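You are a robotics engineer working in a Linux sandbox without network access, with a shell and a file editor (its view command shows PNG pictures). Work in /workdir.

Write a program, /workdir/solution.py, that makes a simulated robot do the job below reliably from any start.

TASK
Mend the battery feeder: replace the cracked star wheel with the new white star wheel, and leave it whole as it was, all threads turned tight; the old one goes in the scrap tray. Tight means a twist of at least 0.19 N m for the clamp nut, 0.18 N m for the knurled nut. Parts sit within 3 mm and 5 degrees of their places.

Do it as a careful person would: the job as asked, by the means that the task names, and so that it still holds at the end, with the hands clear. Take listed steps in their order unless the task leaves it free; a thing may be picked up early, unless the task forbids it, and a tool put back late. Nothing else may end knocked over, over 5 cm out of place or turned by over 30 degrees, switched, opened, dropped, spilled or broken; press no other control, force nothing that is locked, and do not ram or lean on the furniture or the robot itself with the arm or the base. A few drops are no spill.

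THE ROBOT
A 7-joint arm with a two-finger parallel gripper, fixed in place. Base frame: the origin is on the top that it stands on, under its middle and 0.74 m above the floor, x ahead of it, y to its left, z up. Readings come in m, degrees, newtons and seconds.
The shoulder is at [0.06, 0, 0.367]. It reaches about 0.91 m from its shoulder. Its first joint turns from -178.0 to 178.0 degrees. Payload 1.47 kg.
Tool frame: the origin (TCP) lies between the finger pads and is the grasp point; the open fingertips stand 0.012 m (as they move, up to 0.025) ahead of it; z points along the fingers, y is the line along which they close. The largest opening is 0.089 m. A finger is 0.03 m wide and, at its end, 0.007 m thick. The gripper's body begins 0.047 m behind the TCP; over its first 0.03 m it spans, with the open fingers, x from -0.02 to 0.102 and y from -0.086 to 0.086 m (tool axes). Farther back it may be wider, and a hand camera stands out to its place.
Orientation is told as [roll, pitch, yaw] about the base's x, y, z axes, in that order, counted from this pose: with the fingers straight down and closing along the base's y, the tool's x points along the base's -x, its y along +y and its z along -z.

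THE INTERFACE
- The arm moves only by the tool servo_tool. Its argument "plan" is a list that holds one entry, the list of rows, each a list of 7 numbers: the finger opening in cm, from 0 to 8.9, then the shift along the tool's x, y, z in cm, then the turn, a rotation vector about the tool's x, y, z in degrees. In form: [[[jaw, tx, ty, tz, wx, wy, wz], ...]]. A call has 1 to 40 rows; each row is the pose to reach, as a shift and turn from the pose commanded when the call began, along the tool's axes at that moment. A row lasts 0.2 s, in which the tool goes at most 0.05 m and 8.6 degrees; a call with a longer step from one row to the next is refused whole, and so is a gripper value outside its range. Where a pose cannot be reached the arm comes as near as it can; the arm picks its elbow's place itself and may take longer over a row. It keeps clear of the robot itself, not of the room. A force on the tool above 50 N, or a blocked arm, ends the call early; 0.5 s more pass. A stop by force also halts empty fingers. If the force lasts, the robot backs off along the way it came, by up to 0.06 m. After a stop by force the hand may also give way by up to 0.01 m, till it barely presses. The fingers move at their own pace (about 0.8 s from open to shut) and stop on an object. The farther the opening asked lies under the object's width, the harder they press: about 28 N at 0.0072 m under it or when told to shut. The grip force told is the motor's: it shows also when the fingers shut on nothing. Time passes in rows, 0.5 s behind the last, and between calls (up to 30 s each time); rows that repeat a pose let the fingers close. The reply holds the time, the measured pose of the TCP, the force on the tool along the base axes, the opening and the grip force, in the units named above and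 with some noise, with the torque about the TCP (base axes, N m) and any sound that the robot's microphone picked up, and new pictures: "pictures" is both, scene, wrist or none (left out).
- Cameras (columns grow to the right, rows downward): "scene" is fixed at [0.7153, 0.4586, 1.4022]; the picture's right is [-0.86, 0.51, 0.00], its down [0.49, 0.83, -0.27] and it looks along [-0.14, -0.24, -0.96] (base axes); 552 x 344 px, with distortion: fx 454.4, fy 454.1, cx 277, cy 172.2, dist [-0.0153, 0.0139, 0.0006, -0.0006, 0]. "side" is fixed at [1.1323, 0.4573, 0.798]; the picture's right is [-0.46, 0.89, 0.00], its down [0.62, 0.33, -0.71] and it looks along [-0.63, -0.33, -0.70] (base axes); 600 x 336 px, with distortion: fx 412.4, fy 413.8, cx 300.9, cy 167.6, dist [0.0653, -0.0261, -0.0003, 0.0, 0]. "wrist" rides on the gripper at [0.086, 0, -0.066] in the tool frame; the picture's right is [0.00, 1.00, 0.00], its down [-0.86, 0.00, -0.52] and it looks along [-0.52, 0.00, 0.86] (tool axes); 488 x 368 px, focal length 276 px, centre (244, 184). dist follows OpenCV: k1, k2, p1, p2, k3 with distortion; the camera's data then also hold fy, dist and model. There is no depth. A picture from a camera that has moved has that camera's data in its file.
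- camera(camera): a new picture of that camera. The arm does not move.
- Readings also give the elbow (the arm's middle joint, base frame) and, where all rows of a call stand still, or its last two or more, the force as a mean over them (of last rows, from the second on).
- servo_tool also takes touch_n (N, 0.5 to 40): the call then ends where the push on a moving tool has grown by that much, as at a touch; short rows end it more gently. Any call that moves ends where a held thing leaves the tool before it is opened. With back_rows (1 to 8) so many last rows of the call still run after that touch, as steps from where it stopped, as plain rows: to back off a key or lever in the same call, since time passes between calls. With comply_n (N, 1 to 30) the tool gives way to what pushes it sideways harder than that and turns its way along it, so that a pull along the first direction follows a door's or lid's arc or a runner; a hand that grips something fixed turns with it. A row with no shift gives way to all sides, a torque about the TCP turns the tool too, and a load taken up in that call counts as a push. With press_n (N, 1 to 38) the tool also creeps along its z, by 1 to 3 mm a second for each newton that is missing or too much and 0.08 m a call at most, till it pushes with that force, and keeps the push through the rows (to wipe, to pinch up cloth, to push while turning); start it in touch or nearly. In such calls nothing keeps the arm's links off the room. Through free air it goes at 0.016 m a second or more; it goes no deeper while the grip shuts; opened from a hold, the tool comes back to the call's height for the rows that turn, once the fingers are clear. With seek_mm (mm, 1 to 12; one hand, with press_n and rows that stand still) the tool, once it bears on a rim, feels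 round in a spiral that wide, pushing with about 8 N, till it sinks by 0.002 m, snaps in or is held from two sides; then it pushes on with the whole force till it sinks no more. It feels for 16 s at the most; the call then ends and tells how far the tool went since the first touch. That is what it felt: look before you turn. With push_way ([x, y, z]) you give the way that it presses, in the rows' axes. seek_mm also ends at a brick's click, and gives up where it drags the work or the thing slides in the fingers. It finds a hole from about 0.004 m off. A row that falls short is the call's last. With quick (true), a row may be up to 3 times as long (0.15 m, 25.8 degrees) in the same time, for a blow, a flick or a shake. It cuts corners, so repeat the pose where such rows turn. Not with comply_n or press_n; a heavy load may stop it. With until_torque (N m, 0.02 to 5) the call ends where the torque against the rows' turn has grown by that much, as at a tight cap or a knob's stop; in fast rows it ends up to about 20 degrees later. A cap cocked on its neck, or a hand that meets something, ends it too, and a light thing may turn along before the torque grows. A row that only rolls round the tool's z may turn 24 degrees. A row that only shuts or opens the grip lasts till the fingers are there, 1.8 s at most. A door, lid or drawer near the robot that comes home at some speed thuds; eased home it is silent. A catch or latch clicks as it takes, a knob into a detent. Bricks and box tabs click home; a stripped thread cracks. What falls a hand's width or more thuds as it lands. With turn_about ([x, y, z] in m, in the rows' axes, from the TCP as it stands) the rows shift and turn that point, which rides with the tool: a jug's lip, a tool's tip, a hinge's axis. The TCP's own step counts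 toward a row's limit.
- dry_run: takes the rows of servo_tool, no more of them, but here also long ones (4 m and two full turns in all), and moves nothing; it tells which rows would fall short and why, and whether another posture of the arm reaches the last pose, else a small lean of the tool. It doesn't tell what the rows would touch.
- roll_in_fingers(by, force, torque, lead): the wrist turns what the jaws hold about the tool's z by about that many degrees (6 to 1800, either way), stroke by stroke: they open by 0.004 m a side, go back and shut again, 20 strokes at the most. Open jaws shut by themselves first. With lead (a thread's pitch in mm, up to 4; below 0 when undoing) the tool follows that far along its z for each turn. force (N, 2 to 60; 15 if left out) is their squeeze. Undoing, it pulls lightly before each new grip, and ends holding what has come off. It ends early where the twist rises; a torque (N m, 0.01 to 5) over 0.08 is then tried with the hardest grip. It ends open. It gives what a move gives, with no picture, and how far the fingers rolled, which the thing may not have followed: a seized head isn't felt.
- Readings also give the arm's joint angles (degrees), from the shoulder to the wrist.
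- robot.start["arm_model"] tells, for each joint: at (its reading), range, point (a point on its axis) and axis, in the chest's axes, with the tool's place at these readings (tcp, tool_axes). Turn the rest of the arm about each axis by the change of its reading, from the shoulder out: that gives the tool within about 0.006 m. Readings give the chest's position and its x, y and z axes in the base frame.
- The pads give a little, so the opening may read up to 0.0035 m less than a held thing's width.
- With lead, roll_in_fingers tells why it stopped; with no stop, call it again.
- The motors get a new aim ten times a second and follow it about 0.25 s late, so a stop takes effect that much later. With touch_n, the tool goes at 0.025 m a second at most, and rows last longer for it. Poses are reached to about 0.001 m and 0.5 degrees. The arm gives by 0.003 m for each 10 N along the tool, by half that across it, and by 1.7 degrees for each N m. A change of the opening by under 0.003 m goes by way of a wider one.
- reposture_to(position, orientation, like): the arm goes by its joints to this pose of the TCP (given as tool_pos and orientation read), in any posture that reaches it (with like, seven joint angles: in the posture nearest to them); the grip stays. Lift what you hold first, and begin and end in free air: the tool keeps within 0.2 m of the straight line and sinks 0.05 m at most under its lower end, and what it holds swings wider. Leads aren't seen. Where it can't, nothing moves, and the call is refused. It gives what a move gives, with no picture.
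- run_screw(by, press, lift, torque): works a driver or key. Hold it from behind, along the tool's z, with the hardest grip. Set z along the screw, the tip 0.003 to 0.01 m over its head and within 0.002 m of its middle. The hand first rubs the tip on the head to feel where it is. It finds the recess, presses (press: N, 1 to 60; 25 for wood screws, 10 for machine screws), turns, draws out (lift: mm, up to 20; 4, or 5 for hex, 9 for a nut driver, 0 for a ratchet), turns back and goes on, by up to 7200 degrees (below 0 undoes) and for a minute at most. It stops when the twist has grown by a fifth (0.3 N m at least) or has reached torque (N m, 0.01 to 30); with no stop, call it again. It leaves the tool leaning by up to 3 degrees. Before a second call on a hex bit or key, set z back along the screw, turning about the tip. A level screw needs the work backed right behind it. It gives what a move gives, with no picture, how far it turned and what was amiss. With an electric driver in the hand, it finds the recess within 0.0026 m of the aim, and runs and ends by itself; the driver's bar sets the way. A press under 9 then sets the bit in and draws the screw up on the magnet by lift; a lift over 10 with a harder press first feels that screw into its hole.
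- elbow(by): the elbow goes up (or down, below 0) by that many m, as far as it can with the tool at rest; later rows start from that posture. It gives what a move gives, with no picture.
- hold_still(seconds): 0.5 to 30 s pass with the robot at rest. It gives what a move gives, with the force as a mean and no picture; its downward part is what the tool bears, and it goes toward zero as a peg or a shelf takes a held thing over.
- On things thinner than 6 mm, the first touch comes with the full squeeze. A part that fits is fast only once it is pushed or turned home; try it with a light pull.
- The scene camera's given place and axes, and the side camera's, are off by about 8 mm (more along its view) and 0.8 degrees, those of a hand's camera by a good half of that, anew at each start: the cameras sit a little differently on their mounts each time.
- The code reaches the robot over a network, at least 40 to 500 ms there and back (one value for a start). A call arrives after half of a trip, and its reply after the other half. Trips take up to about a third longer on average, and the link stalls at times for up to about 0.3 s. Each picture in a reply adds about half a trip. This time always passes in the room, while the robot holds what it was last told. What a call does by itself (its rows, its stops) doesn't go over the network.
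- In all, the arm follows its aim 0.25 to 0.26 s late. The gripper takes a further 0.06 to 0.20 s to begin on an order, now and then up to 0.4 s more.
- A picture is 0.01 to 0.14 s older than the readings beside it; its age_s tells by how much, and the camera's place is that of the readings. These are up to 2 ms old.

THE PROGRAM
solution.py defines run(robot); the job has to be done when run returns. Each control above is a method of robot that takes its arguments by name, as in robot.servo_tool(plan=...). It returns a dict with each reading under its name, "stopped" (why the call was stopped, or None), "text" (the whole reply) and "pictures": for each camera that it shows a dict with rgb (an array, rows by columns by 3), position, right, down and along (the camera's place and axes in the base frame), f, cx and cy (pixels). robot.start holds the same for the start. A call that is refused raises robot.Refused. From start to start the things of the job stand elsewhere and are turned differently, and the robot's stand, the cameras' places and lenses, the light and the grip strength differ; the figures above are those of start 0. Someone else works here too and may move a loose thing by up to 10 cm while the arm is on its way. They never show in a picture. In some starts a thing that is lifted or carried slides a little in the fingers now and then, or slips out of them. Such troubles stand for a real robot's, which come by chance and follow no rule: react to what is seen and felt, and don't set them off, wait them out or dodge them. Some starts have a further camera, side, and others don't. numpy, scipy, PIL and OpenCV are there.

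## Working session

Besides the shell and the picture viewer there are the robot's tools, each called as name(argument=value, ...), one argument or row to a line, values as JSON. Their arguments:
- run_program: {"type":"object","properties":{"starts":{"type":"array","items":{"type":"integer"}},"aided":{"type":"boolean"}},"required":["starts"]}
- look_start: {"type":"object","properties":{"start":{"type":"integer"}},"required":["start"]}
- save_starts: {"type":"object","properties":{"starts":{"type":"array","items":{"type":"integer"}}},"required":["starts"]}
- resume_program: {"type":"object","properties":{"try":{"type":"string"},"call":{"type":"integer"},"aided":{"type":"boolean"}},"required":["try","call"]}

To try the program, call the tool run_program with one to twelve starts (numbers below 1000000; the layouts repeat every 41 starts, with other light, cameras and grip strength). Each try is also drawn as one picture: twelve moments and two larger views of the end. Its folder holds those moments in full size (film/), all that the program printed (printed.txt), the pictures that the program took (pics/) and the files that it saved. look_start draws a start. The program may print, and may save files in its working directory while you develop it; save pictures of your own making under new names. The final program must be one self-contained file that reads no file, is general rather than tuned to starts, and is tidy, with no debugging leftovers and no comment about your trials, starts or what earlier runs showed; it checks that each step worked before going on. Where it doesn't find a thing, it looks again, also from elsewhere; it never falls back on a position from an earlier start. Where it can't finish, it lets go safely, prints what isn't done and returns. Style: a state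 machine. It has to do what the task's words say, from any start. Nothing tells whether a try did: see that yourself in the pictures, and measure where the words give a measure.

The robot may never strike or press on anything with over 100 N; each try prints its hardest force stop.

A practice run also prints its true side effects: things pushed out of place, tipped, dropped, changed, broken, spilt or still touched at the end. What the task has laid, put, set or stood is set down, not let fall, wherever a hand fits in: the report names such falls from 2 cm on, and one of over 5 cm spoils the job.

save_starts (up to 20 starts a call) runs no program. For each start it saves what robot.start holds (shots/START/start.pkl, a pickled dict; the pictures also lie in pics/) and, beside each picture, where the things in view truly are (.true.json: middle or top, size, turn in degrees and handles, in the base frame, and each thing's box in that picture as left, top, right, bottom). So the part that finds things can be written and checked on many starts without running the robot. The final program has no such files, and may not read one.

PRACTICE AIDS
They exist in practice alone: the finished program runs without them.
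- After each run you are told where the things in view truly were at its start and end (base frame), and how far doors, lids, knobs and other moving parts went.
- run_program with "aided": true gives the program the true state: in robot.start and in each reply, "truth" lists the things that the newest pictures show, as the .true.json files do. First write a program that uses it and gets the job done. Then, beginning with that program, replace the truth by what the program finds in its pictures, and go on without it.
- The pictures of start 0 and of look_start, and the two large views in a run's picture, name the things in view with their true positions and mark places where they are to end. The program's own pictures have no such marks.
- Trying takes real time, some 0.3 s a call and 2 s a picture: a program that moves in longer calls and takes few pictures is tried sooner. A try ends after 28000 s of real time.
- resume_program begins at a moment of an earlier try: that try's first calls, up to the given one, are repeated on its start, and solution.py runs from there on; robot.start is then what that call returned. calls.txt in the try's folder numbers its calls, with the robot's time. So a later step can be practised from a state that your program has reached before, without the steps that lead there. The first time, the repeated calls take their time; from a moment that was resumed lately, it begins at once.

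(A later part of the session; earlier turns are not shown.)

```bash
cd /workdir && cat dev/src/a_geometry.py dev/src/b_parts.py
```

```text
"""Mend the battery feeder: strip it, scrap the cracked star wheel, rebuild it with the white one.

The hand camera is calibrated on the feeder. Every part is measured by fitting its edges to a
picture, both before it is gripped and while it is held. A state machine drives the steps.
Lengths are in m and angles in degrees. A pose is a 4 x 4 matrix.
"""
from collections import Counter
from contextlib import suppress
from copy import copy
from enum import Enum, auto
from functools import cache
from itertools import product
from operator import itemgetter

import cv2
import numpy as np
from scipy.spatial.transform import Rotation

MM = 0.001
UP = np.array([0.0, 0.0, 1.0])


# ---------------------------------------------------------------- poses

def pose(place=(0, 0, 0), turn=(0, 0, 0)):
    """The pose with this origin and this rotation vector."""
    result = np.eye(4)
    result[:3, :3] = Rotation.from_rotvec(turn, degrees=True).as_matrix()
    result[:3, 3] = place
    return result


def upright(x, y, z=0.0, yaw=0.0):
    return pose((x, y, z), (0, 0, yaw))


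def inverse(frame):
    return np.linalg.inv(frame)


def apply(frame, points):
    return np.asarray(points, float) @ frame[:3, :3].T + frame[:3, 3]


def shifted(frame, by):
    """The pose moved along the base axes."""
    return pose(by) @ frame


def turn_of(frame):
    return Rotation.from_matrix(frame[:3, :3]).as_rotvec(degrees=True)


def bearing(vector):
    return float(np.degrees(np.arctan2(vector[1], vector[0])))


def yaw_of(frame):
    return bearing(frame[:3, 0])


def lean_of(frame):
    return float(np.degrees(np.arccos(np.clip(frame[2, 2], -1, 1))))


def wrap(angle, period=360.0):
    return (angle + period / 2) % period - period / 2


def gap(one, other):
    """Level distance between the origins of two poses."""
    return float(np.linalg.norm(one[:2, 3] - other[:2, 3]))


# ---------------------------------------------------------------- shapes

def ring(radius, lobes=0, depth=0.0, count=72):
    """A round outline; with lobes, one that dips by depth between them."""
    angle = np.linspace(0, 2 * np.pi, count, endpoint=False)
    reach = radius - depth * (1 - np.cos(lobes * angle)) / 2
    return np.stack([reach * np.cos(angle), reach * np.sin(angle)], 1)


def box(length, width):
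    return np.array([[1, -1], [1, 1], [-1, 1], [-1, -1]]) * [length / 2, width / 2]


def star(tip, corner, floor, half):
    """A wheel with eight straight pockets, the first one on the x axis."""
    sector = np.array([[corner, -half, 0], [floor, -half, 0], [floor, half, 0], [corner, half, 0],
                       [tip * np.cos(np.pi / 8), tip * np.sin(np.pi / 8), 0]])
    return np.vstack([apply(upright(0, 0, 0, 45 * k), sector)[:, :2] for k in range(8)])


class Solid:
    """An upright prism, or a hole of that shape. Sizes are given in mm.

    Its edges are looked for in pictures if it is traced; if it is plain, only its silhouette is.
    """
    CELL = 0.5 * MM

    def __init__(self, outline, foot, top, at=(0, 0), hole=False, step=2.0, traced=True, plain=False):
        self.outline = (outline + at) * MM
        self.foot, self.top = foot * MM, top * MM
        self.hole, self.step, self.traced, self.plain = hole, step, traced, plain
        points, normals = [], []
        for start, end in zip(self.outline, np.roll(self.outline, -1, 0)):
            length = np.linalg.norm(end - start)
            count = max(1, round(length / (step * MM)))
            along = (end - start) / length
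            points += [start + along * length * (k + 0.5) / count for k in range(count)]
            normals += [[along[1], -along[0]]] * count
        self.points, self.normals = np.array(points), np.array(normals) * (-1 if hole else 1)
        self.corner = self.outline.min(0) - 6 * MM
        size = ((self.outline.max(0) - self.corner + 6 * MM) / self.CELL).astype(int)
        inside = np.zeros(size[::-1], np.uint8)
        corners = np.round((self.outline - self.corner) / self.CELL * 16).astype(np.int32)
        cv2.fillPoly(inside, [corners], 1, shift=4)
        self.depth = self.CELL * (cv2.distanceTransform(inside, cv2.DIST_L2, 5)
                                  - cv2.distanceTransform(1 - inside, cv2.DIST_L2, 5))

    def covers(self, xy, margin=0.0):
        cell = np.round((xy - self.corner) / self.CELL).astype(int)
        column = np.clip(cell[..., 0], 0, self.depth.shape[1] - 1)
        row = np.clip(cell[..., 1], 0, self.depth.shape[0] - 1)
        return self.depth[row, column] > -margin

    def hides(self, points, eye, margin):
        """Which of the points lie behind this solid, as seen from the eye."""
        levels = np.linspace(self.foot, self.top, 2 + int((self.top - self.foot) / (3 * MM)))
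        ray = eye - points
        share = (levels - points[:, 2:]) / (ray[:, 2:] + 1e-9)
        crossing = points[:, None, :2] + share[..., None] * ray[:, None, :2]
        ahead = (share > 0) & (share < 1) & (np.abs(levels - points[:, 2:]) > 1.5 * MM)
        return (self.covers(crossing, margin) & ahead).any(1)

    def edges(self, eye, focal):
        """Points, tangents and weights of the rims that show clearly from the eye."""
        near, far = (self.top, self.foot) if eye[2] > self.top else (self.foot, self.top)
        sight = eye - np.c_[self.points, np.full(len(self.points), near)]
        distance = np.linalg.norm(sight, axis=1)
        wall = (sight[:, :2] * self.normals).sum(1) * (self.top - self.foot) * focal / distance ** 2
        tangents = np.c_[-self.normals[:, 1], self.normals[:, 0], np.zeros(len(wall))]
        rims = [(near, wall < 0.5, 1.0), (near, wall > 3, 0.4), (far, wall > 3, 0.4)]
        if self.hole:
            rims = [(near, np.isfinite(wall), 0.4)]
        if self.plain:
            rims = [(near, wall <= 0, 1.0), (far, wall > 0, 1.0)]
        return np.vstack([np.c_[self.points, np.full(len(wall), z), tangents,
                                np.full(len(wall), weight)][shown] for z, shown, weight in rims])


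def mounted(solid, frame):
    """The solid, moved to a pose that is only shifted."""
    return Solid(solid.outline / MM, (solid.foot + frame[2, 3]) / MM, (solid.top + frame[2, 3]) / MM,
                 frame[:2, 3] / MM, step=solid.step, traced=solid.traced)


def hidden(points, eye, shape, frame, margin):
    """Which points of the base frame a shape at this pose hides from the eye."""
    local = inverse(frame)
    points, eye = apply(local, points), apply(local, eye)
    result = np.zeros(len(points), bool)
    for solid in shape:
        if not solid.hole:
            result |= solid.hides(points, eye, margin)
    return result


# ---------------------------------------------------------------- the feeder and its parts

class Thing:
    """A loose thing. Its frame lies at the middle of its foot.

    colour: bounds on its lightness, redness and blueness as against the table's;
    period: the turn after which it fits the same again (0 if it is round).
    """

    def __init__(self, name, shape, colour, period):
        self.name, self.shape, self.colour, self.period = name, shape, np.array(colour), period
        self.radius = float(np.linalg.norm(shape[0].outline, axis=1).max())

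    def yaws(self):
        """Enough turns to try when looking for its outline."""
        period = 45 if self.shape is WHEEL_SHAPE else self.period or 1
        return np.arange(0, period, np.clip(np.degrees(3 * MM / self.radius), 2.5, 6))


class Part(Thing):
    """A part of the feeder. Sizes are given in mm.

    seat: its place (x, z) on the feeder; span: its width between the fingers; tips: how far
    over its foot the fingertips go; pitch: the pitch of its thread, if it has one.
    """

    def __init__(self, name, shape, colour, period, seat, span, tips, pitch=0.0):
        super().__init__(name, shape, colour, period)
        self.span, self.tips, self.pitch = span * MM, tips * MM, pitch * MM
        self.seat = upright(seat[0] * MM, 0, seat[1] * MM)
        self.stud_top = (135 if seat[1] > 100 else 98) * MM
        self.opening = self.span + 14 * MM
        self.hull = np.array([(*point, z) for solid in shape if not solid.hole
                              for point in solid.points[::3] for z in (solid.foot, solid.top)])

    def grip(self, yaw, tilt=0.0):
        """The tool's pose in the part's frame when it holds the part."""
        sine, cosine = np.sin(np.radians(tilt)), np.cos(np.radians(tilt))
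        z = self.tips + fingertip(self.span) * cosine + 15 * MM * abs(sine)
        return upright(0, 0, 0, yaw) @ hand(10 * MM * sine, 0, z, 0, tilt)


FRAME = [Solid(box(249.4, 149.4), 0, 12.5, step=3), Solid(ring(17, count=24), 12, 20, traced=False),
         Solid(box(12, 12), 20, 98, traced=False)]
FRAME += [Solid(ring(4.6, count=16), 12.5, 17.4, (x, y)) for x in (-112, 112) for y in (-62, 62)]
FRAME += [Solid(ring(radius, count=16), foot, top, (x, 0), traced=False)
          for x in (-102, 102) for radius, foot, top in ((9, 12, 115), (3, 115, 135))]

WHEEL_SHAPE = [Solid(star(64.9, 62.35, 48, 13.8), 0.3, 7.5), Solid(ring(17.6, count=48), 7.5, 22),
               Solid(box(12.6, 12.6), 0, 22, hole=True, step=1)]
NUT_SHAPE = [Solid(ring(13.95, 18, 0.63, 108), 8, 18.3), Solid(ring(7, count=24), 0, 8, traced=False)]
KNOB_SHAPE = [Solid(ring(18.6, 6, 3.7), 9.2, 21.3), Solid(ring(8, count=24), 0, 9, traced=False)]
DISC_SHAPE = [Solid(ring(21), 0.8, 9.6), Solid(ring(4.8, count=16), 0, 9.8, hole=True)]
SPACER_SHAPE = [Solid(ring(18.8), 1.2, 15.6), Solid(ring(9, count=24), 0, 15.6, hole=True)]
BAR_SHAPE = [Solid(box(235.8, 48), 0.3, 9.5, step=3)]
BAR_SHAPE += [Solid(ring(3.4, count=16), 0, 9.8, (x, 0), hole=True) for x in (-102, 102)]

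TRAY_FLOOR = 4 * MM
TRAY_BLOCK = [Solid(box(199, 179), 0.5, 35, step=3, plain=True)]
TRAY_SHAPE = [Solid(box(200, 180), 0, 4)]
TRAY_SHAPE += [Solid(box(*size), 0, 35, at) for side in (-1, 1)
               for size, at in (((200, 3), (0, side * 88.5)), ((3, 180), (side * 98.5, 0)))]

TAN = [(-0.9, 0.7), (-0.1, 0.2), (-0.6, -0.08)]
PALE = [(0.0, 2.0), (-0.25, 0.0), (0.03, 0.4)]
AZURE = [(-2.0, 1.0), (-2.0, -0.25), (0.35, 2.0)]
GOLD = [(-1.5, 1.0), (-0.15, 0.5), (-3.0, -0.35)]
BLACK = [(-4.0, -0.3), (-0.35, 0.1), (-0.1, 0.5)]
STEEL = [(-0.9, 2.0), (-0.35, 0.02), (-0.08, 0.5)]
RED = [(-2.5, 0.3), (0.35, 2.5), (-0.3, 0.6)]

TRAY = Thing("scrap tray", TRAY_SHAPE, RED, 180)
CRACKED = Part("cracked star wheel", WHEEL_SHAPE, TAN, 90, (0, 20), 36, 10)
WHITE = Part("white star wheel", WHEEL_SHAPE, PALE, 90, (0, 20), 36, 10)
SPACER = Part("spacer", SPACER_SHAPE, BLACK, 0, (0, 42), 38, 3)
BLUE = Part("blue star wheel", WHEEL_SHAPE, AZURE, 90, (0, 58), 36, 10)
DISC = Part("clamp disc", DISC_SHAPE, GOLD, 0, (0, 80), 42, 1.8)
KNOB = Part("clamp nut", KNOB_SHAPE, BLACK, 60, (0, 90.5), 36, 5, pitch=1.25)
BAR = Part("guard bar", BAR_SHAPE, GOLD, 180, (0, 115), 48, 1.2)
LEFT_NUT = Part("left knurled nut", NUT_SHAPE, STEEL, 20, (-102, 125), 28, 3.5, pitch=1.0)
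RIGHT_NUT = Part("right knurled nut", NUT_SHAPE, STEEL, 20, (102, 125), 28, 3.5, pitch=1.0)

TAKE_OFF = [RIGHT_NUT, LEFT_NUT, BAR, KNOB, DISC, BLUE, SPACER, CRACKED]
PUT_ON = [WHITE, SPACER, BLUE, DISC, KNOB, BAR, LEFT_NUT, RIGHT_NUT]
WHOLE_FEEDER = FRAME + [mounted(solid, part.seat) for part in TAKE_OFF for solid in part.shape
                        if not solid.hole and part in (BAR, BLUE, CRACKED)]
WHOLE_FEEDER += [Solid(ring(21, count=24), 42, 113, traced=False)]
WHOLE_FEEDER += [Solid(ring(14, count=24), 125, 144, (x, 0), traced=False) for x in (-102, 102)]


# ---------------------------------------------------------------- the robot's build

SHOULDER = np.array([0.06, 0.0, 0.367])
DOWN = np.diag([-1.0, 1.0, -1.0, 1.0])
LINKS = np.array([[0.0525, 0, 0.293], [-0.0775, 0, 0.3425], [-0.076, 0, 0.2468]])    # upper arm to TCP
WIDEST = 0.089
FOREARM = np.array([(x, y, z) for radius, z in ((30, 65), (55, 45), (72, 0), (72, -50), (72, -100), (72, -150))
                    for x, y in ring(radius, count=16)]) * MM                          # from the wrist joint
STAND = [Solid(box(300, 370), 0, 110, (0, 38)), Solid(ring(55), 0, 280, (60, 0)),
         Solid(ring(45), 0, 1000, (-90, 170))]


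def fingertip(width):
    """How far the fingertips stand ahead of the TCP at this opening."""
    return float(np.sqrt(0.055 ** 2 - (0.035465 - (0.0889 - width) / 2) ** 2) - 0.030039)


def finger_sections(width, side):
    """Corners of a finger's blade and of its links, in the tool's frame."""
    profiles = [[(0, 0), (8, 0), (16, 42), (0, 42)], [(0, 42), (24, 40), (55, 62), (5, 62)]]
    return [np.array([[x * MM, side * (width / 2 + out * MM), fingertip(width) - back * MM]
                      for x in (-15, 15) for out, back in profile]) for profile in profiles]


@cache
def hand_points(width):
    """Points on the underside of the fingers, the gripper's body, the camera and the wrist."""
    tip, half = fingertip(width) / MM, width / 2 / MM
    fingers = [(x, side * (half + out), tip - back) for x in (-15, -5, 5, 15) for side in (-1, 1)
               for out, back in ((1, 0), (8, 0), (13, 20), (24, 38), (34, 50), (44, 62))]
    body = [(x, y, -47) for x in range(-20, 41, 10) for y in range(-60, 61, 10)]
    camera = [(x, y, -47) for x in range(42, 103, 10) for y in range(-24, 25, 12)]
    wrist = [(x, y, -z) for z in (100, 150, 200) for x, y in ring(60, count=24)]
    return np.array(fingers + body + camera + wrist) * MM


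def hand(x, y, z, yaw, tilt=0.0):
    """The tool pointing down, its camera opposite to yaw; tilt raises the camera's side."""
    return upright(x, y, z, yaw) @ DOWN @ pose(turn=(0, tilt, 0))


def hand_yaw(tool):
    return bearing(tool[:3, 1]) - 90


def azimuth(place):
    return bearing(np.asarray(place)[:2] - SHOULDER[:2])


def wrist_angle(tool):
    """About what the last joint reads with the tool at this pose."""
    return wrap(azimuth(tool[:3, 3]) - hand_yaw(tool) - 180)


def hand_at(x, y, z, wrist):
    return hand(x, y, z, azimuth((x, y)) - 180 - wrist)


def polar(reach, swing):
    """The level place at this distance and bearing from the shoulder."""
    return apply(upright(*SHOULDER[:2], 0, swing), (reach, 0, 0))[:2]


def arm_frames(joints):
    """The poses of the forearm's end and of the tool at these joint angles."""
    frames = [pose(SHOULDER)]
    for link, axes, angles in zip(LINKS, ("ZYZ", "Y", "ZY"), (joints[:3], joints[3], joints[4:6])):
        turn = Rotation.from_euler(axes, angles, degrees=True).as_rotvec(degrees=True)
        frames.append(frames[-1] @ pose(turn=turn) @ pose(link))
    return frames[2], frames[3] @ upright(0, 0, 0, joints[6] + 180)


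def posture(tool):
    """The joint angles that come nearest to this pose with the elbow straight up."""
    upper, fore = np.linalg.norm(LINKS[:2], axis=1)
    slants = np.arctan2(LINKS[:2, 0], LINKS[:2, 2])
    along = tool[:3, 2]
    flange = tool[:3, 3] - LINKS[2, 2] * along - SHOULDER
    hinge = np.array([-flange[1], flange[0], 0])
    for _ in range(4):
        offset = np.cross(hinge, along)
        offset /= np.linalg.norm(offset)
        wrist = flange - LINKS[2, 0] * offset
        level, span = np.hypot(*wrist[:2]), np.linalg.norm(wrist)
        bend = np.arccos(np.clip((span ** 2 - upper ** 2 - fore ** 2) / (2 * upper * fore), -1, 1))
        lift = np.arctan2(level, wrist[2]) - np.arctan2(fore * np.sin(bend), upper + fore * np.cos(bend))
        pitch = lift + bend - slants[1]
        normal = np.array([-wrist[1], wrist[0], 0]) / level
        forearm = np.r_[np.sin(pitch) * wrist[:2] / level, np.cos(pitch)]
        hinge = np.cross(forearm, along)
        hinge = np.copysign(1, hinge @ normal) * hinge + 0.04 * normal
        hinge /= np.linalg.norm(hinge)

    def angle(start, end, axis):
        return np.arctan2(np.cross(start, end) @ axis, start @ end)

    return np.degrees([np.arctan2(wrist[1], wrist[0]), lift - slants[0], 0, pitch - lift + slants[0],
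                       angle(normal, hinge, forearm), angle(forearm, along, hinge),
                       angle(-offset, tool[:3, 0], along)])
```

```bash
cd /workdir && cat dev/src/c_vision.py dev/src/d_arm.py
```

```text
# ---------------------------------------------------------------- pictures

SUPPORT = itemgetter(1)          # of what fit returns
REACHES = (4, 3, 2, 1.5, 1.5)    # pixels within which an edge is sought, pass by pass


class View:
    """A picture with its camera. A hand camera's view knows the tool's pose and the opening."""

    def __init__(self, picture, tool=None, width=None):
        self.rgb = np.asarray(picture["rgb"], np.float32)
        self.smooth = cv2.GaussianBlur(self.rgb, (0, 0), 0.6)
        axes = np.array([picture["right"], picture["down"], picture["along"]]).T
        self.given = pose(picture["position"], Rotation.from_matrix(axes).as_rotvec(degrees=True))
        self.focal = np.array([picture["f"], picture.get("fy", picture["f"])])
        self.centre = np.array([picture["cx"], picture["cy"]]) - 0.5
        self.distortion = picture.get("dist")
        self.tool, self.width = tool, width
        self.set_mount(np.eye(4), 18)

    def set_mount(self, mount, margin=3):
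        """Correct the camera's pose, and mask the fingers with a margin in pixels."""
        self.camera = self.given @ mount
        self.clear = np.zeros(self.rgb.shape[:2], np.uint8)
        self.clear[3:-3, 3:-3] = 1
        if self.tool is None:
            return
        for side in (-1, 1):
            for section in finger_sections(self.width, side):
                pixels = self.project(apply(self.tool, section))
                hull = cv2.convexHull(np.round(pixels).astype(np.int32))
                cv2.fillPoly(self.clear, [hull], 0)
                cv2.polylines(self.clear, [hull], True, 0, 2 * margin)

    @property
    def eye(self):
        return self.camera[:3, 3]

    def project(self, points, camera=None):
        local = apply(inverse(self.camera if camera is None else camera), points)
        flat = np.clip(local[..., :2] / np.maximum(local[..., 2:], 1e-4), -3, 3)
        if self.distortion is not None:
            k1, k2, p1, p2, k3 = self.distortion
            x, y = flat[..., 0], flat[..., 1]
            r2 = np.minimum(x * x + y * y, 1.0)
            gain = 1 + r2 * (k1 + r2 * (k2 + r2 * k3))
            flat = np.stack([x * gain + 2 * p1 * x * y + p2 * (r2 + 2 * x * x),
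                             y * gain + p1 * (r2 + 2 * y * y) + 2 * p2 * x * y], -1)
        return flat * self.focal + self.centre

    def sample(self, pixels, image=None):
        grid = np.asarray(pixels, np.float32)
        grid = grid[:, None] if grid.ndim == 2 else grid
        values = cv2.remap(self.smooth if image is None else image, grid, None, cv2.INTER_LINEAR)
        return values[:, 0] if np.ndim(pixels) == 2 else values

    def shows(self, pixels):
        return self.sample(pixels, self.clear) > 0

    def flatten(self, grid, z):
        """The colours at a grid of level places, and which of them the picture shows."""
        pixels = self.project(np.dstack([grid, np.full(grid.shape[:2], z)]))
        return self.sample(pixels), self.shows(pixels)

    def flooded(self, mask):
        """A copy in which the hull of the mask's biggest patch has one even colour."""
        count, labels, stats, _ = cv2.connectedComponentsWithStats(mask.astype(np.uint8) & self.clear)
        result = copy(self)
        if count > 1:
            patch = labels == 1 + stats[1:, cv2.CC_STAT_AREA].argmax()
            hull = cv2.convexHull(cv2.findNonZero(patch.astype(np.uint8)))
            flat = cv2.fillConvexPoly(self.rgb.copy(), hull, np.median(self.rgb[patch], 0).tolist())
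            result.smooth = cv2.GaussianBlur(flat, (0, 0), 0.6)
        return result


class Trace:
    """The visible edges of a shape in one view, each paired with the picture's nearest edge."""

    def __init__(self, view, shape, frame, others, reach):
        eye = apply(inverse(frame), view.eye)
        rims = np.vstack([solid.edges(eye, view.focal[0]) for solid in shape if solid.traced])
        points = apply(frame, rims[:, :3])
        shown = view.shows(view.project(points)) & ~hidden(points, view.eye, shape, frame, -0.8 * MM)
        for other, place in others:
            shown &= ~hidden(points, view.eye, other, place, 1.5 * MM)
        self.view, self.points, self.weight = view, rims[shown, :3], rims[shown, 6]
        self.seen = float(shown.mean())
        self.normal = self.target = np.zeros((0, 2))
        self.strength = np.zeros(0)
        if shown.any():
            self.match(frame, rims[shown, 3:6], reach)

    def match(self, frame, tangents, reach):
        pixels = self.view.project(apply(frame, self.points))
        along = self.view.project(apply(frame, self.points + 0.1 * MM * tangents)) - pixels
        along /= np.linalg.norm(along, axis=1, keepdims=True) + 1e-9
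        self.normal = np.stack([along[:, 1], -along[:, 0]], 1)
        offsets = np.arange(-reach - 1, reach + 1.01, 0.5)
        line = pixels[:, None] + offsets[:, None] * self.normal[:, None]
        profile = sum(self.view.sample(line + k * along[:, None]) for k in (-1, 0, 1)) / 3
        slope = np.linalg.norm(profile[:, 2:] - profile[:, :-2], axis=2)
        slope /= np.linalg.norm(profile[:, 1:-1], axis=2) + 60
        before, here, after = slope[:, :-2], slope[:, 1:-1], slope[:, 2:]
        offsets = offsets[2:-2]
        peaks = np.where((here >= before) & (here > after), here, 0)
        best = (np.sqrt(peaks) * np.exp(-0.5 * (offsets / reach) ** 2)).argmax(1)
        pick = np.arange(len(best)), best
        bend = np.maximum(2 * here[pick] - before[pick] - after[pick], 1e-6)
        offset = offsets[best] + np.clip(0.25 * (after[pick] - before[pick]) / bend, -0.5, 0.5)
        self.target = pixels + offset[:, None] * self.normal
        self.strength = peaks[pick] ** 2 / (peaks[pick] ** 2 + 0.035 ** 2)

    def misses(self, frame, camera=None):
        pixels = self.view.project(apply(frame, self.points), camera)
        return ((pixels - self.target) * self.normal).sum(1)

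    def support(self, frame):
        """The share of the visible outline that lies on an edge in the picture."""
        if len(self.points) < 12:
            return 0.0
        near = np.exp(-0.5 * (self.misses(frame) / 0.9) ** 2)
        return float(np.average(near * self.strength, weights=self.weight))


def solve(misses, weights, start, spread, scale):
    """Robust least squares; spread tells how far each unknown is expected to be from zero."""
    values, spread = np.array(start, float), np.asarray(spread, float)
    steps = np.diag(spread) * 1e-3
    base = misses(values)
    slopes = np.stack([misses(values + step) - base for step in steps], 1) * 1e3
    change = np.zeros(len(values))
    for _ in range(6):
        weight = weights / (1 + ((base + slopes @ change) / scale) ** 2) ** 2
        normal = slopes.T @ (slopes * weight[:, None]) + np.eye(len(values))
        change = -np.linalg.solve(normal, slopes.T @ (weight * base) + values / spread)
    return values + change * spread


def fit(views, shape, place_of, spread, others=(), reaches=REACHES):
    """Fit a shape whose pose is place_of(unknowns). Returns the pose and its support."""
    values = np.zeros(len(spread))
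    for reach in reaches:
        traces = [Trace(view, shape, place_of(values), others, reach) for view in views]
        weights = np.concatenate([trace.weight * trace.strength for trace in traces])
        values = solve(lambda v: np.concatenate([trace.misses(place_of(v)) for trace in traces]),
                       weights, values, spread, 0.6 * reach)
    frame = place_of(values)
    return frame, max(trace.support(frame) for trace in traces)


def level_grid(centre, radius, cell):
    steps = np.arange(-round(radius / cell), round(radius / cell) + 1) * cell
    return np.dstack(np.meshgrid(centre[0] + steps, centre[1] + steps))


def scan(view, solid, z, centre, radius, yaws, count, coloured):
    """The upright poses, with foot at z, where the solid's top best matches the picture.

    Edges along its rim count, and so does its colour, which coloured tells for each pixel.
    """
    size = np.linalg.norm(solid.points, axis=1).max()
    cell = max(1.5 * MM, size / 36)
    half = int(size / cell) + 2
    grid = level_grid(centre, radius + half * cell, cell)
    colours, shown = view.flatten(grid, z + solid.top)
    colours = cv2.GaussianBlur(colours, (0, 0), 0.8)
    by_x, by_y = (cv2.Sobel(colours, -1, *order, scale=1 / 8) for order in ((1, 0), (0, 1)))
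    xx, yy, xy = (by_x * by_x).sum(2), (by_y * by_y).sum(2), (by_x * by_y).sum(2)
    shown = cv2.erode(shown.astype(np.uint8), np.ones((5, 5), np.uint8))
    gain = shown / (xx + yy + (0.025 * (np.linalg.norm(colours, axis=2) + 60)) ** 2)
    fields = np.dstack([(xx - yy) * gain, 2 * xy * gain, shown * (coloured(colours) - 0.5)]).astype(np.float32)
    scores = []
    for yaw in yaws:
        rim = solid.points @ upright(0, 0, 0, yaw)[:2, :2].T / cell
        double = 2 * (np.arctan2(solid.normals[:, 1], solid.normals[:, 0]) + np.radians(yaw))
        kernel = np.zeros((2 * half + 1, 2 * half + 1, 3), np.float32)
        for layer, scale, weights in ((0, 1, np.cos(double)), (1, 1, np.sin(double)), (2, 0.75, 1.0)):
            columns, rows = np.round(scale * rim).astype(int).T + half
            np.add.at(kernel, (rows, columns, layer), weights / len(rim))
        scores.append(cv2.matchTemplate(fields, kernel, cv2.TM_CCORR))
    best, turns = np.max(scores, 0), np.argmax(scores, 0)
    found = []
    while len(found) < count and best.max() > 0.2:
        row, column = np.unravel_index(best.argmax(), best.shape)
        found.append(upright(*grid[row + half, column + half], z, yaws[turns[row, column]]))
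        cv2.circle(best, (int(column), int(row)), 3, -1, -1)
    return found


def tint(colours):
    """Lightness, redness and blueness, on a scale where the light's own colour only adds."""
    red, green, blue = np.moveaxis(np.log(colours + 6), -1, 0)
    return np.stack([green, red - green, blue - green], -1)


def yellow(colours):
    red, green, blue = np.moveaxis(colours, -1, 0)
    return (green - blue > 0.45 * green + 8) & (green > 0.6 * red) & (red > green)


def yellow_bar(view):
    """The rough pose of the feeder under the biggest yellow bar in a view, or None."""
    cell = 4 * MM
    grid = level_grid(SHOULDER, 0.9, cell)
    colours, shown = view.flatten(grid, BAR.seat[2, 3] + BAR_SHAPE[0].top)
    count, labels, stats, _ = cv2.connectedComponentsWithStats((yellow(colours) & shown).astype(np.uint8))
    if count < 2:
        return None
    places = grid[labels == 1 + stats[1:, cv2.CC_STAT_AREA].argmax()]
    middle = places.mean(0)
    axes = np.linalg.svd(places - middle, full_matrices=False)[2]
    length, width = np.ptp((places - middle) @ axes.T, axis=0)
    if not (0.17 < length < 0.28 and 0.03 < width < 0.09):
        return None
    return upright(*middle, 0, bearing(axes[0]))


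def sight_feeder(view, rough, radius):
    """The whole feeder's edges in a view that may be off by the radius, or None."""
    starts = [rough]
    if radius:
        yaws = yaw_of(rough) + np.arange(-6, 7, 1.5)
        bars = scan(view, BAR_SHAPE[0], BAR.seat[2, 3], rough[:2, 3], radius, yaws, 4, yellow)
        starts = [bar @ inverse(BAR.seat) for bar in bars]
    for start in starts:
        frame, support = fit([view], WHOLE_FEEDER, lambda v: start @ pose(v[:3], v[3:]),
                             [0.01] * 3 + [2] * 3, reaches=(8, 6, 4, 3, 2, 1.5))
        if support > 0.68:
            return Trace(view, WHOLE_FEEDER, frame, (), 1.5)
    return None


def calibrate(sightings, feeder):
    """The camera's mount and the feeder's pose that agree with the edges matched in all views."""
    def misses(values):
        mount, place = pose(values[:3], values[3:6]), feeder @ upright(*values[6:8], 0, values[8])
        return np.concatenate([trace.misses(place, trace.view.given @ mount) for trace in sightings])

    weights = np.concatenate([trace.weight * trace.strength for trace in sightings])
    values = np.zeros(9)
    for scale in (100, 20, 4, 1.5):
        values = solve(misses, weights, values, [0.01] * 3 + [1] * 3 + [0.05, 0.05, 10], scale)
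    return (pose(values[:3], values[3:6]), feeder @ upright(*values[6:8], 0, values[8]),
            float(np.median(np.abs(misses(values)))))


# ---------------------------------------------------------------- the arm

class Trouble(Exception):
    """A step did not work out."""


class Arm:
    """Moves the tool. Every move starts from the measured pose, so errors do not add up."""

    def __init__(self, robot):
        self.robot, self.reading = robot, robot.start
        self.jaw = WIDEST
        self.mount = None

    @property
    def tool(self):
        turn = Rotation.from_euler("xyz", self.reading["orientation"], degrees=True)
        return pose(self.reading["tool_pos"], turn.as_rotvec(degrees=True)) @ DOWN

    @property
    def joints(self):
        return np.array(self.reading["joint angles"])

    @property
    def width(self):
        return self.reading["width"]

    @property
    def twist(self):
        return self.reading["wrist_torque"][2]

    @property
    def stopped(self):
        return self.reading["stopped"]

    def send(self, steps, **options):
        """Run rows of shift (m) and turn along the tool's axes."""
        rows = [[100 * self.jaw, *(100 * np.asarray(step[:3])), *step[3:]] for step in steps]
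        self.reading = self.robot.servo_tool(plan=[np.array(rows, float).tolist()], **options)

    def move(self, goal, step=0.04, **options):
        """Go straight to a nearby pose, by rows of this length."""
        change = inverse(self.tool) @ goal
        whole = np.r_[change[:3, 3], turn_of(change)]
        count = min(39, int(max(np.linalg.norm(whole[:3]) / step, np.linalg.norm(whole[3:]) / 8)) + 1)
        self.send([whole * k / count for k in range(1, count + 1)] + [whole], **options)

    def sweep(self, goal):
        """The poses of forearm and tool in the course of a swing to the goal."""
        return [arm_frames(joints) for joints in np.linspace(self.joints, posture(goal), 30)]

    def swing(self, goal, like=None, halvings=2):
        """Go by the joints to a pose, which also brings the elbow back up; if refused, go in stages."""
        like = posture(goal) if like is None else like
        turn = Rotation.from_matrix((goal @ DOWN)[:3, :3]).as_euler("xyz", degrees=True)
        try:
            self.reading = self.robot.reposture_to(position=goal[:3, 3].tolist(), orientation=turn.tolist(),
                                                   like=like.tolist())
        except self.robot.Refused:
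            if not halvings:
                raise
            halfway = (self.joints + like) / 2
            self.swing(arm_frames(halfway)[1], halfway, halvings - 1)
            if not self.stopped:
                self.swing(goal, like, halvings - 1)

    def raise_elbow(self):
        """Bring the elbow back up if rolling the tool has swung it aside."""
        if abs(self.joints[2]) > 35:
            with suppress(self.robot.Refused):
                self.reading = self.robot.elbow(by=0.2)

    def roll(self, angle, advance=0.0, wait=0, rate=23.5, **options):
        """Turn about the tool's axis while advancing along it, after some rows at rest."""
        count = int(abs(angle) / rate) + 1
        self.send([np.zeros(6)] * wait + [np.array([0, 0, advance, 0, 0, angle]) * k / count
                                          for k in range(1, count + 1)], **options)

    def rest(self, rows=2, **options):
        self.send([np.zeros(6)] * rows, **options)

    def set_jaw(self, opening):
        self.jaw = opening
        self.rest(1)

    def look(self):
        """A picture from the hand camera, with the arm at rest."""
        self.rest(pictures="wrist")
        view = View(self.reading["pictures"]["wrist"], self.tool, self.width)
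        if self.mount is not None:
            view.set_mount(self.mount)
        return view
```

```bash
cd /workdir && cat dev/src/e_bench.py dev/src/z_debug.py dev/src/x_drop.py
```

```text
# ---------------------------------------------------------------- the workbench

class Bench:
    """The table's surface, the feeder's pose and the place of every thing that is not held.

    Maps lie in the feeder's frame, turned so that +y is the back, where the leaflet leans.
    """
    CELL = 3 * MM
    HALF = 200
    LEAFLET_SLOPE, LEAFLET_TOP = 2.0, 0.275

    def __init__(self, feeder, views):
        self.feeder = feeder
        self.local = level_grid((0, 0), self.HALF * self.CELL, self.CELL)
        beyond = (np.abs(self.local) - (0.125, 0.075)).max(2)
        beside = (beyond > 0.015) & (beyond < 0.06)
        self.table = np.zeros(beyond.shape, bool)
        tints = []
        for view in views:
            colours, shown = view.flatten(self.to_base(self.local), 0.0)
            seen = tint(cv2.GaussianBlur(colours, (0, 0), 0.9))
            tints.append(np.median(seen[beside & shown], 0))
            self.table |= shown & (np.abs(seen - tints[-1]) < (0.45, 0.05, 0.07)).all(2)
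        self.table_tint = np.median(tints, 0)
        self.table = self.opened(self.table, 3)
        if np.percentile(self.local[self.table][:, 1], (2, 98)).sum() < 0:
            self.feeder, self.table = feeder @ upright(0, 0, 0, 180), self.table[::-1, ::-1].copy()
        self.places = {part: self.feeder @ part.seat for part in TAKE_OFF}
        self.fitted = set(TAKE_OFF)
        self.spots = {}
        self.fixtures = np.zeros(self.table.shape, np.float32)

    def map_fixtures(self):
        """Take what stands unexplained behind the feeder for the leaflet, and add the stand."""
        known = self.relief(self.things()) > 0
        self.table |= self.grown(known, 0.009) > 0
        behind = self.opened(~self.table & (self.local[..., 1] > 0.1), 11)
        _, labels, stats, _ = cv2.connectedComponentsWithStats(behind.astype(np.uint8))
        behind &= stats[labels, cv2.CC_STAT_AREA] * self.CELL ** 2 > 0.025
        depth = np.zeros(self.table.shape, np.float32)
        for row in range(1, len(depth)):
            depth[row] = (depth[row - 1] + self.CELL) * behind[row]
        leaflet = cv2.dilate(depth, np.ones((1, 15), np.uint8)) * self.LEAFLET_SLOPE
        self.fixtures = np.maximum(np.minimum(leaflet, self.LEAFLET_TOP), self.relief([(STAND, np.eye(4))]))

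    @staticmethod
    def opened(mask, cells):
        return cv2.morphologyEx(mask.astype(np.uint8), cv2.MORPH_OPEN, np.ones((cells, cells), np.uint8)) > 0

    def grown(self, image, by):
        size = 2 * round(by / self.CELL) + 1
        return cv2.dilate(image.astype(np.float32), cv2.getStructuringElement(cv2.MORPH_ELLIPSE, (size, size)))

    def to_base(self, places):
        return places @ self.feeder[:2, :2].T + self.feeder[:2, 3]

    def cells(self, points):
        """Column and row of points of the base frame."""
        local = (points[..., :2] - self.feeder[:2, 3]) @ self.feeder[:2, :2]
        return np.clip(np.round(local / self.CELL).astype(np.int32) + self.HALF, 0, 2 * self.HALF)

    def read(self, image, points):
        cells = self.cells(points)
        return image[cells[..., 1], cells[..., 0]]

    def things(self, without=None):
        """Shape and pose of the feeder's frame and of every thing at rest."""
        return [(FRAME, self.feeder)] + [(thing.shape, place) for thing, place in self.places.items()
                                         if thing is not without]

    def relief(self, things):
        heights = np.zeros(self.table.shape, np.float32)
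        rims = [apply(place, [(*corner, z) for z in (solid.foot, solid.top) for corner in solid.outline])
                for shape, place in things for solid in shape if not solid.hole]
        for rim in sorted(rims, key=lambda points: points[:, 2].max()):
            cv2.fillPoly(heights, [cv2.convexHull(self.cells(rim))], float(rim[:, 2].max()))
        return heights

    def heights(self, without=None):
        return np.maximum(self.fixtures, self.relief(self.things(without)))

    # ------------------------------------------------------------ seeing

    def coloured(self, thing, colours):
        seen = tint(colours) - self.table_tint
        return ((seen > thing.colour[:, 0]) & (seen < thing.colour[:, 1])).all(-1)

    def has_colour(self, view, thing, solid, place):
        pixels = view.project(apply(place, np.c_[0.75 * solid.points, np.full(len(solid.points), solid.top)]))
        shown = view.shows(pixels)
        return shown.mean() > 0.3 and self.coloured(thing, view.sample(pixels[shown])).mean() > 0.5

    def spot(self, view, thing, centre, radius, z=0.0):
        """The pose of a thing that stands upright at this height near the centre, or None."""
        shape, others, reaches = thing.shape, self.things(thing), REACHES
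        if thing is TRAY:
            shape, reaches = TRAY_BLOCK, (24, 16, 8) + REACHES
            view = view.flooded(self.coloured(TRAY, view.smooth))
        taken = [place for other, place in self.places.items()
                 if TRAY not in (thing, other) and other is not thing and abs(place[2, 3] - z) < 5 * MM]

        def measure(start):
            return fit([view], shape, lambda v: start @ upright(v[0], v[1], 0, v[2]), (0.003, 0.003, 6),
                       others, reaches)

        best, least = None, 0.5
        for start in scan(view, shape[0], z, centre, radius, thing.yaws(), 6,
                          lambda colours: self.coloured(thing, colours)):
            if least > 0.75 or any(gap(start, place) < 0.012 for place in taken):
                continue
            if self.has_colour(view, thing, shape[0], start):
                best, least = max((best, least), measure(start), key=SUPPORT)
        if best is None:
            return None
        if thing is BAR:
            return max((measure(best @ upright(x * MM, 0)) for x in range(-15, 16, 3)), key=SUPPORT)[0]
        if shape is WHEEL_SHAPE:
            return max((best, best @ upright(0, 0, 0, 45)),
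                       key=lambda place: Trace(view, WHEEL_SHAPE[2:], place, (), 2).support(place))
        return best

    def seated(self, view, part):
        """The part's pose if the view shows it on its seat, else None."""
        seat, others = self.feeder @ part.seat, self.things(part)
        starts = [seat @ upright(0, 0, 0, yaw) for yaw in (part.yaws()[::2] if part.pitch else [0])]
        place, support = max((fit([view], part.shape, lambda v: start @ upright(*v),
                                  (0.4 * MM, 0.4 * MM, 2 * MM, 4), others) for start in starts),
                             key=SUPPORT)
        there = support > 0.45 and gap(place, seat) < 2.2 * MM and -3.5 * MM < place[2, 3] - seat[2, 3] < 2.5 * MM
        return place if there else None

    def held(self, view, part, in_hand):
        """The part's pose in the tool's frame as the view shows it, or None."""
        pad = fingertip(part.span) - 5 * MM

        def measure(guess, spread):
            def place_of(v):
                return view.tool @ pose(v[:3] + (0, 0, pad), (v[3], v[4], 0)) @ pose((0, 0, -pad)) \
                    @ guess @ upright(0, 0, 0, v[5])
            place, support = fit([view], part.shape, place_of, spread)
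            return inverse(view.tool) @ place, support

        loose = (3 * MM, 0.7 * MM, 3 * MM, 0.7, 6, 6)
        spins = part.yaws()[::2] if part.pitch else [0]
        best, support = max((measure(in_hand @ upright(0, 0, 0, spin), loose) for spin in spins), key=SUPPORT)
        steady, firm = measure(in_hand @ upright(0, 0, 0, yaw_of(inverse(in_hand) @ best)),
                               (1.5 * MM, 0.5 * MM, 0.2 * MM, 0.2, 0.3, 3))
        if firm > max(0.5, support - 0.04):
            return steady
        if support < 0.65:
            for x, z, tilt in product((0, -5 * MM, 5 * MM), (0, 4 * MM, 8 * MM), (0, -12, 12, -24, 24, -36, 36)):
                guess = pose((x, 0, z + pad), (0, tilt, 0)) @ pose((0, 0, -pad)) @ in_hand
                best, support = max((best, support), measure(guess, loose), key=SUPPORT)
                if support > 0.75:
                    break
        return best if support > 0.55 else None

    def note(self, thing, place):
        """Record a thing's place, with the turn nearest to the one that it had."""
        if thing in self.places and thing.period:
            turn = yaw_of(self.places[thing]) - yaw_of(place)
            place = place @ upright(0, 0, 0, thing.period * round(turn / thing.period))
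        self.places[thing] = place

    def feeder_in(self, view, held=()):
        """The feeder's pose as this view shows it, which takes out the arm's own error there."""
        others = self.things()[1:] + list(held)
        return fit([view], FRAME, lambda v: self.feeder @ upright(v[0], v[1], 0, v[2]),
                   (0.15 * MM, 0.15 * MM, 0.05), others, (2, 1.5))[0]

    # ------------------------------------------------------------ planning

    def effort(self, tool, width, maps):
        """How awkward a pose of the tool is; infinite if it cannot be taken."""
        def clearances(points):
            return np.array([np.min(points[:, 2] - self.read(heights, points)) for heights in maps])

        close, wide = clearances(apply(tool, hand_points(width)))
        if close < -1 * MM:
            return np.inf
        joints = posture(tool)
        bend, twist, wrist = joints[3], abs(joints[4]), abs(joints[6])
        if not 36 < bend < 174 or twist > 60 or wrist > 160:
            return np.inf
        if clearances(apply(arm_frames(joints)[0], FOREARM)).min() < 5 * MM:
            return np.inf
        strain = max(0.0, 60 - bend) / 15 + max(0.0, bend - 167) / 5 + (twist / 50) ** 2 + (wrist / 160) ** 4
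        return strain + 2.0 * (wide < -1 * MM)

    def maps(self, without=None):
        """Height maps with a narrow and with a wide berth."""
        heights = self.heights(without)
        return self.grown(heights, 0.003), self.grown(heights, 0.009)

    def ceiling(self, points):
        """The heights that points have to keep in passing."""
        return np.maximum(self.read(self.grown(self.heights(), 0.018), points), 0.04) + 0.018

    def block(self, place, radius):
        """Keep clear of a place where something unknown was felt."""
        self.table &= np.linalg.norm(self.to_base(self.local) - place[:2, 3], axis=2) > min(radius, 0.07)

    def has_spot(self, part):
        """Whether a place is reserved for the part and nothing has come to stand on it."""
        return part in self.spots and not self.read(self.relief(self.things(part)),
                                                    apply(self.spots[part], part.hull)).any()

    def choose_spot(self, part):
        """Reserve a free place on the table, near the part's seat, where the hand has room."""
        self.spots.pop(part, None)
        things = self.things(part) + [(other.shape, spot) for other, spot in self.spots.items()]
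        heights = np.maximum(self.fixtures, self.relief(things))
        free = (self.table & (heights == 0)).astype(np.uint8)
        room = cv2.distanceTransform(free, cv2.DIST_L2, 5) * self.CELL
        places = self.to_base(self.local[::3, ::3].reshape(-1, 2))
        stretch = np.abs(np.linalg.norm(places - SHOULDER[:2], axis=1) - 0.475)
        way = np.linalg.norm(places - (self.feeder @ part.seat)[:2, 3], axis=1)
        options = []
        for yaw in yaw_of(self.feeder) + (np.arange(0, 180, 30) if part is BAR else np.zeros(1)):
            if part is BAR:
                spine = np.outer(np.linspace(-0.1, 0.1, 9), upright(0, 0, 0, yaw)[:2, 0])
                spare = self.read(room, places[:, None] + spine).min(1) - 0.024
            else:
                spare = self.read(room, places) - part.radius
            cost = way + 6 * np.maximum(0, 0.035 - spare) + 3 * np.maximum(0, stretch - 0.2)
            options += [(cost[k], *places[k], yaw) for k in np.flatnonzero((spare > 0.012) & (stretch < 0.26))]
        maps = self.grown(heights, 0.009), self.grown(heights, 0.021)
        grips = [part.grip(turn) for turn in range(0, 360, 180 if part is BAR else 45)]
        best, least = None, np.inf
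        for cost, x, y, yaw in sorted(options):
            if cost >= least:
                break
            spot = upright(x, y, 0, yaw)
            share = np.mean([self.effort(spot @ grip, part.opening, maps) < 3 for grip in grips])
            cost += 0.4 * max(0.0, 0.375 - share)
            if share and cost < least:
                best, least = spot, cost
        if best is None:
            raise Trouble(f"there is no room to put the {part.name} down")
        self.spots[part] = best


# ---- development recorder
import pickle as _pickle, traceback as _tb, builtins as _b
_T = open('trace.txt', 'w')
_N = [0, 0.0]; _S = ['']; _TW = []
def _t(*a):
    _b.print(f'[{_N[0]} {_N[1]:.0f}s]', *a, file=_T); _T.flush()
def print(*a):
    _t('PRINT', *a)
    if 'dropped' not in a[0] and ('left the fingers' not in a[0] or 'DROP_MOST' not in globals()): _b.print(f'[{_N[0]}]', a[0][:110])
def _fmt(P):
    return None if P is None else f"{np.round(P[:3,3]*1000,1).tolist()} y{yaw_of(P):.1f} l{lean_of(P):.1f}"
class _Recorder:
    def __init__(s, robot):
        s._r = robot; s.start = robot.start; s.Refused = robot.Refused; s._f = open('log.pkl', 'wb'); s._put('start', {}, robot.start)
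    def _put(s, name, kw, r):
        r = dict(r); _N[1] = r.get('time', _N[1])
        r['pictures'] = {k: {**p, 'rgb': cv2.imencode('.png', np.asarray(p['rgb']))[1]} for k, p in (r.get('pictures') or {}).items()}
        _pickle.dump((name, kw, r), s._f); s._f.flush()
        if _S[0] == 'tighten': _TW.append(r['wrist_torque'][2])
        if 'sound' in r.get('text', '') or 'thud' in r.get('text', ''): _t('  sound:', [l for l in r['text'].split('\n') if 'sound' in l or 'thud' in l])
        if r.get('stopped') and 'changed by as much' not in r['stopped']: _t('  stop:', r['stopped'][:60], r['tool_pos'], r['contact_force'], r['wrist_torque'][2])
    def __getattr__(s, name):
        f = getattr(s._r, name)
        def call(**kw):
            r = f(**kw); _N[0] += 1; s._put(name, kw, r); return r
        return call
def _wrap(cls, name, show):
    f = getattr(cls, name)
    def g(self, *a, **k):
        r = f(self, *a, **k); _t('  ' + name, show(self, a, r)); return r
    setattr(cls, name, g)
_last = [0]
_fit = fit
def fit(*a, **k):
    r = _fit(*a, **k); _last[0] = max(_last[0], r[1]); return r
def _sup():
    s = _last[0]; _last[0] = 0; return f'sup {s:.2f}'
_wrap(Bench, 'spot', lambda s, a, r: f"{a[1].name} {_fmt(r)} {_sup()}")
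_wrap(Bench, 'seated', lambda s, a, r: f"{a[1].name} {_fmt(None if r is None else inverse(s.feeder @ a[1].seat) @ r)} {_sup()}")
_wrap(Bench, 'held', lambda s, a, r: f"{a[1].name} {_fmt(None if r is None else inverse(a[2]) @ r)} in hand {_fmt(r)} {_sup()}")
_wrap(Bench, 'feeder_in', lambda s, a, r: f"{_fmt(inverse(s.feeder) @ r)} {_sup()}")
_wrap(Job, 'feel_down', lambda s, a, r: f"foot {s.foot()*1000:.1f} aim {a[0]*1000:.1f} F {s.arm.reading['contact_force']}")
_wrap(Job, 'resists_pull', lambda s, a, r: f"{r}")
def _state(name):
    f = getattr(Job, name)
    def g(self):
        if _TW: _t('  twists', _TW, 'grip', self.arm.reading['finger_force']); _TW.clear()
        _S[0] = name
        if name != 'choose': _t(name.upper(), self.part.name if self.part else '', getattr(self, 'target', ''))
        try: _snapshot(self, name)
        except Exception as e: _t('snapshot failed', e)
        return f(self)
    setattr(Job, name, g)
for _s in State:
    if _s is not State.DONE: _state(_s.name.lower())
_run = run
def run(robot):
    try: _run(_Recorder(robot))
    except Exception:
        _t(_tb.format_exc()); raise

_THINGS = {t.name: t for t in TAKE_OFF + [WHITE, TRAY]}
def _snapshot(job, name):
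    import zlib
    nm = lambda t: None if t is None else t.name
    b = job.bench
    d = dict(state=name, call=_N[0], part=nm(job.part), target=job.target, in_hand=job.in_hand, stud=job.stud, lost=[t.name for t in job.lost],
             scrapped=job.scrapped, mount=job.arm.mount, jaw=job.arm.jaw)
    if b is not None:
        d.update(feeder=b.feeder, places={t.name: p for t, p in b.places.items()}, spots={t.name: p for t, p in b.spots.items()},
                 fitted=[t.name for t in b.fitted], tint=b.table_tint, maps=zlib.compress(_pickle.dumps((b.table, b.fixtures))))
    with open('states.pkl', 'ab') as f: _pickle.dump(d, f)


_give_up = Job.give_up
def _gu(self):
    for name in self.robot.start['pictures']: self.robot.camera(camera=name)
    return _give_up(self)
Job.give_up = _gu

def _restore(job, d):
    import zlib
    T = _THINGS
    B = Bench.__new__(Bench); B.feeder = d['feeder']; B.table_tint = d['tint']; B.local = level_grid((0, 0), B.HALF * B.CELL, B.CELL)
    B.places = {T[n]: p for n, p in d['places'].items()}; B.spots = {T[n]: p for n, p in d['spots'].items()}; B.fitted = {T[n] for n in d['fitted']}
    B.table, B.fixtures = _pickle.loads(zlib.decompress(d['maps']))
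    job.bench = B; job.part = T.get(d['part']); job.target = d['target']; job.in_hand = d['in_hand']; job.stud = d['stud']
    job.lost = {T[n] for n in d['lost']}; job.scrapped = d['scrapped']; job.arm.mount = d['mount']; job.arm.jaw = d['jaw']
    return State[d['state'].upper()]


# ---- practice: let a part fall in mid-carry
_travel = Job.travel; _swing = Arm.swing; _D = dict(n=0, job=None, rng=None, end=False)
_PLAN = DROP_PLAN
class _End(Exception): pass
def _tr(self, goal, opening=None):
    if _D['rng'] is None:
        seed = int(abs(self.robot.start['tool_pos'][0] * 1e4 + self.robot.start['tool_pos'][1] * 1e6)); _D['rng'] = np.random.default_rng(seed + DROP_SEED)
        key = tuple(np.round(self.robot.start['tool_pos'], 3).tolist())
        _D['part'], _D['target'] = _PLAN.get(key, _PLAN.get(None))
    _D['job'] = self if self.in_hand is not None and _D['part'] in (self.part.name, 'all') and self.target in _D['target'] and _D['n'] < DROP_MOST else None
    return _travel(self, goal, opening)
def _sw(self, goal, like=None, halvings=2):
    job = _D['job']
    if job is None: return _swing(self, goal, like, halvings)
    _D['job'] = None; _D['n'] += 1
    a, b = self.tool[:3, 3], goal[:3, 3]; n = np.linalg.norm(b - a)
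    near = _D['rng'].uniform(0.015, 0.13)
    at = min(n, near) if job.target != 'seat' else max(0, n - near)
    way = inverse(self.tool)[:3, :3] @ (b - a) / n
    k = int(at / 0.02)
    rows = [[0, *(100 * way * at * (i + 1) / (k + 1)), 0, 0, 0] for i in range(k + 1)]
    rows += [[100 * job.part.opening, *(100 * way * (at + 0.02 * i)), 0, 0, 0] for i in range(3)]
    rows += [rows[-1]] * 5
    self.reading = self.robot.servo_tool(plan=[np.array(rows, float).tolist()]); self.rest(10)
    _t('DROPPED', job.part.name, 'at', _fmt(inverse(job.bench.feeder) @ self.tool))
    for name in self.robot.start['pictures']: r = self.robot.camera(camera=name)
    print('dropped', job.part.name)
Job.travel = _tr; Arm.swing = _sw
_search = Job.search
def _se(self):
    if _D.get('part') == 'all' and _D['n']:
        for thing in self.lost: self.bench.places.pop(thing, None)
        self.lost.clear(); self.troubles.clear()
        return State.DONE if self.part is CRACKED else State.CHOOSE
    try: r = _search(self)
    except Trouble:
        if DROP_STOP: return State.DONE
        raise
    return State.DONE if DROP_STOP and _D['n'] >= DROP_MOST else r
Job.search = _se
```

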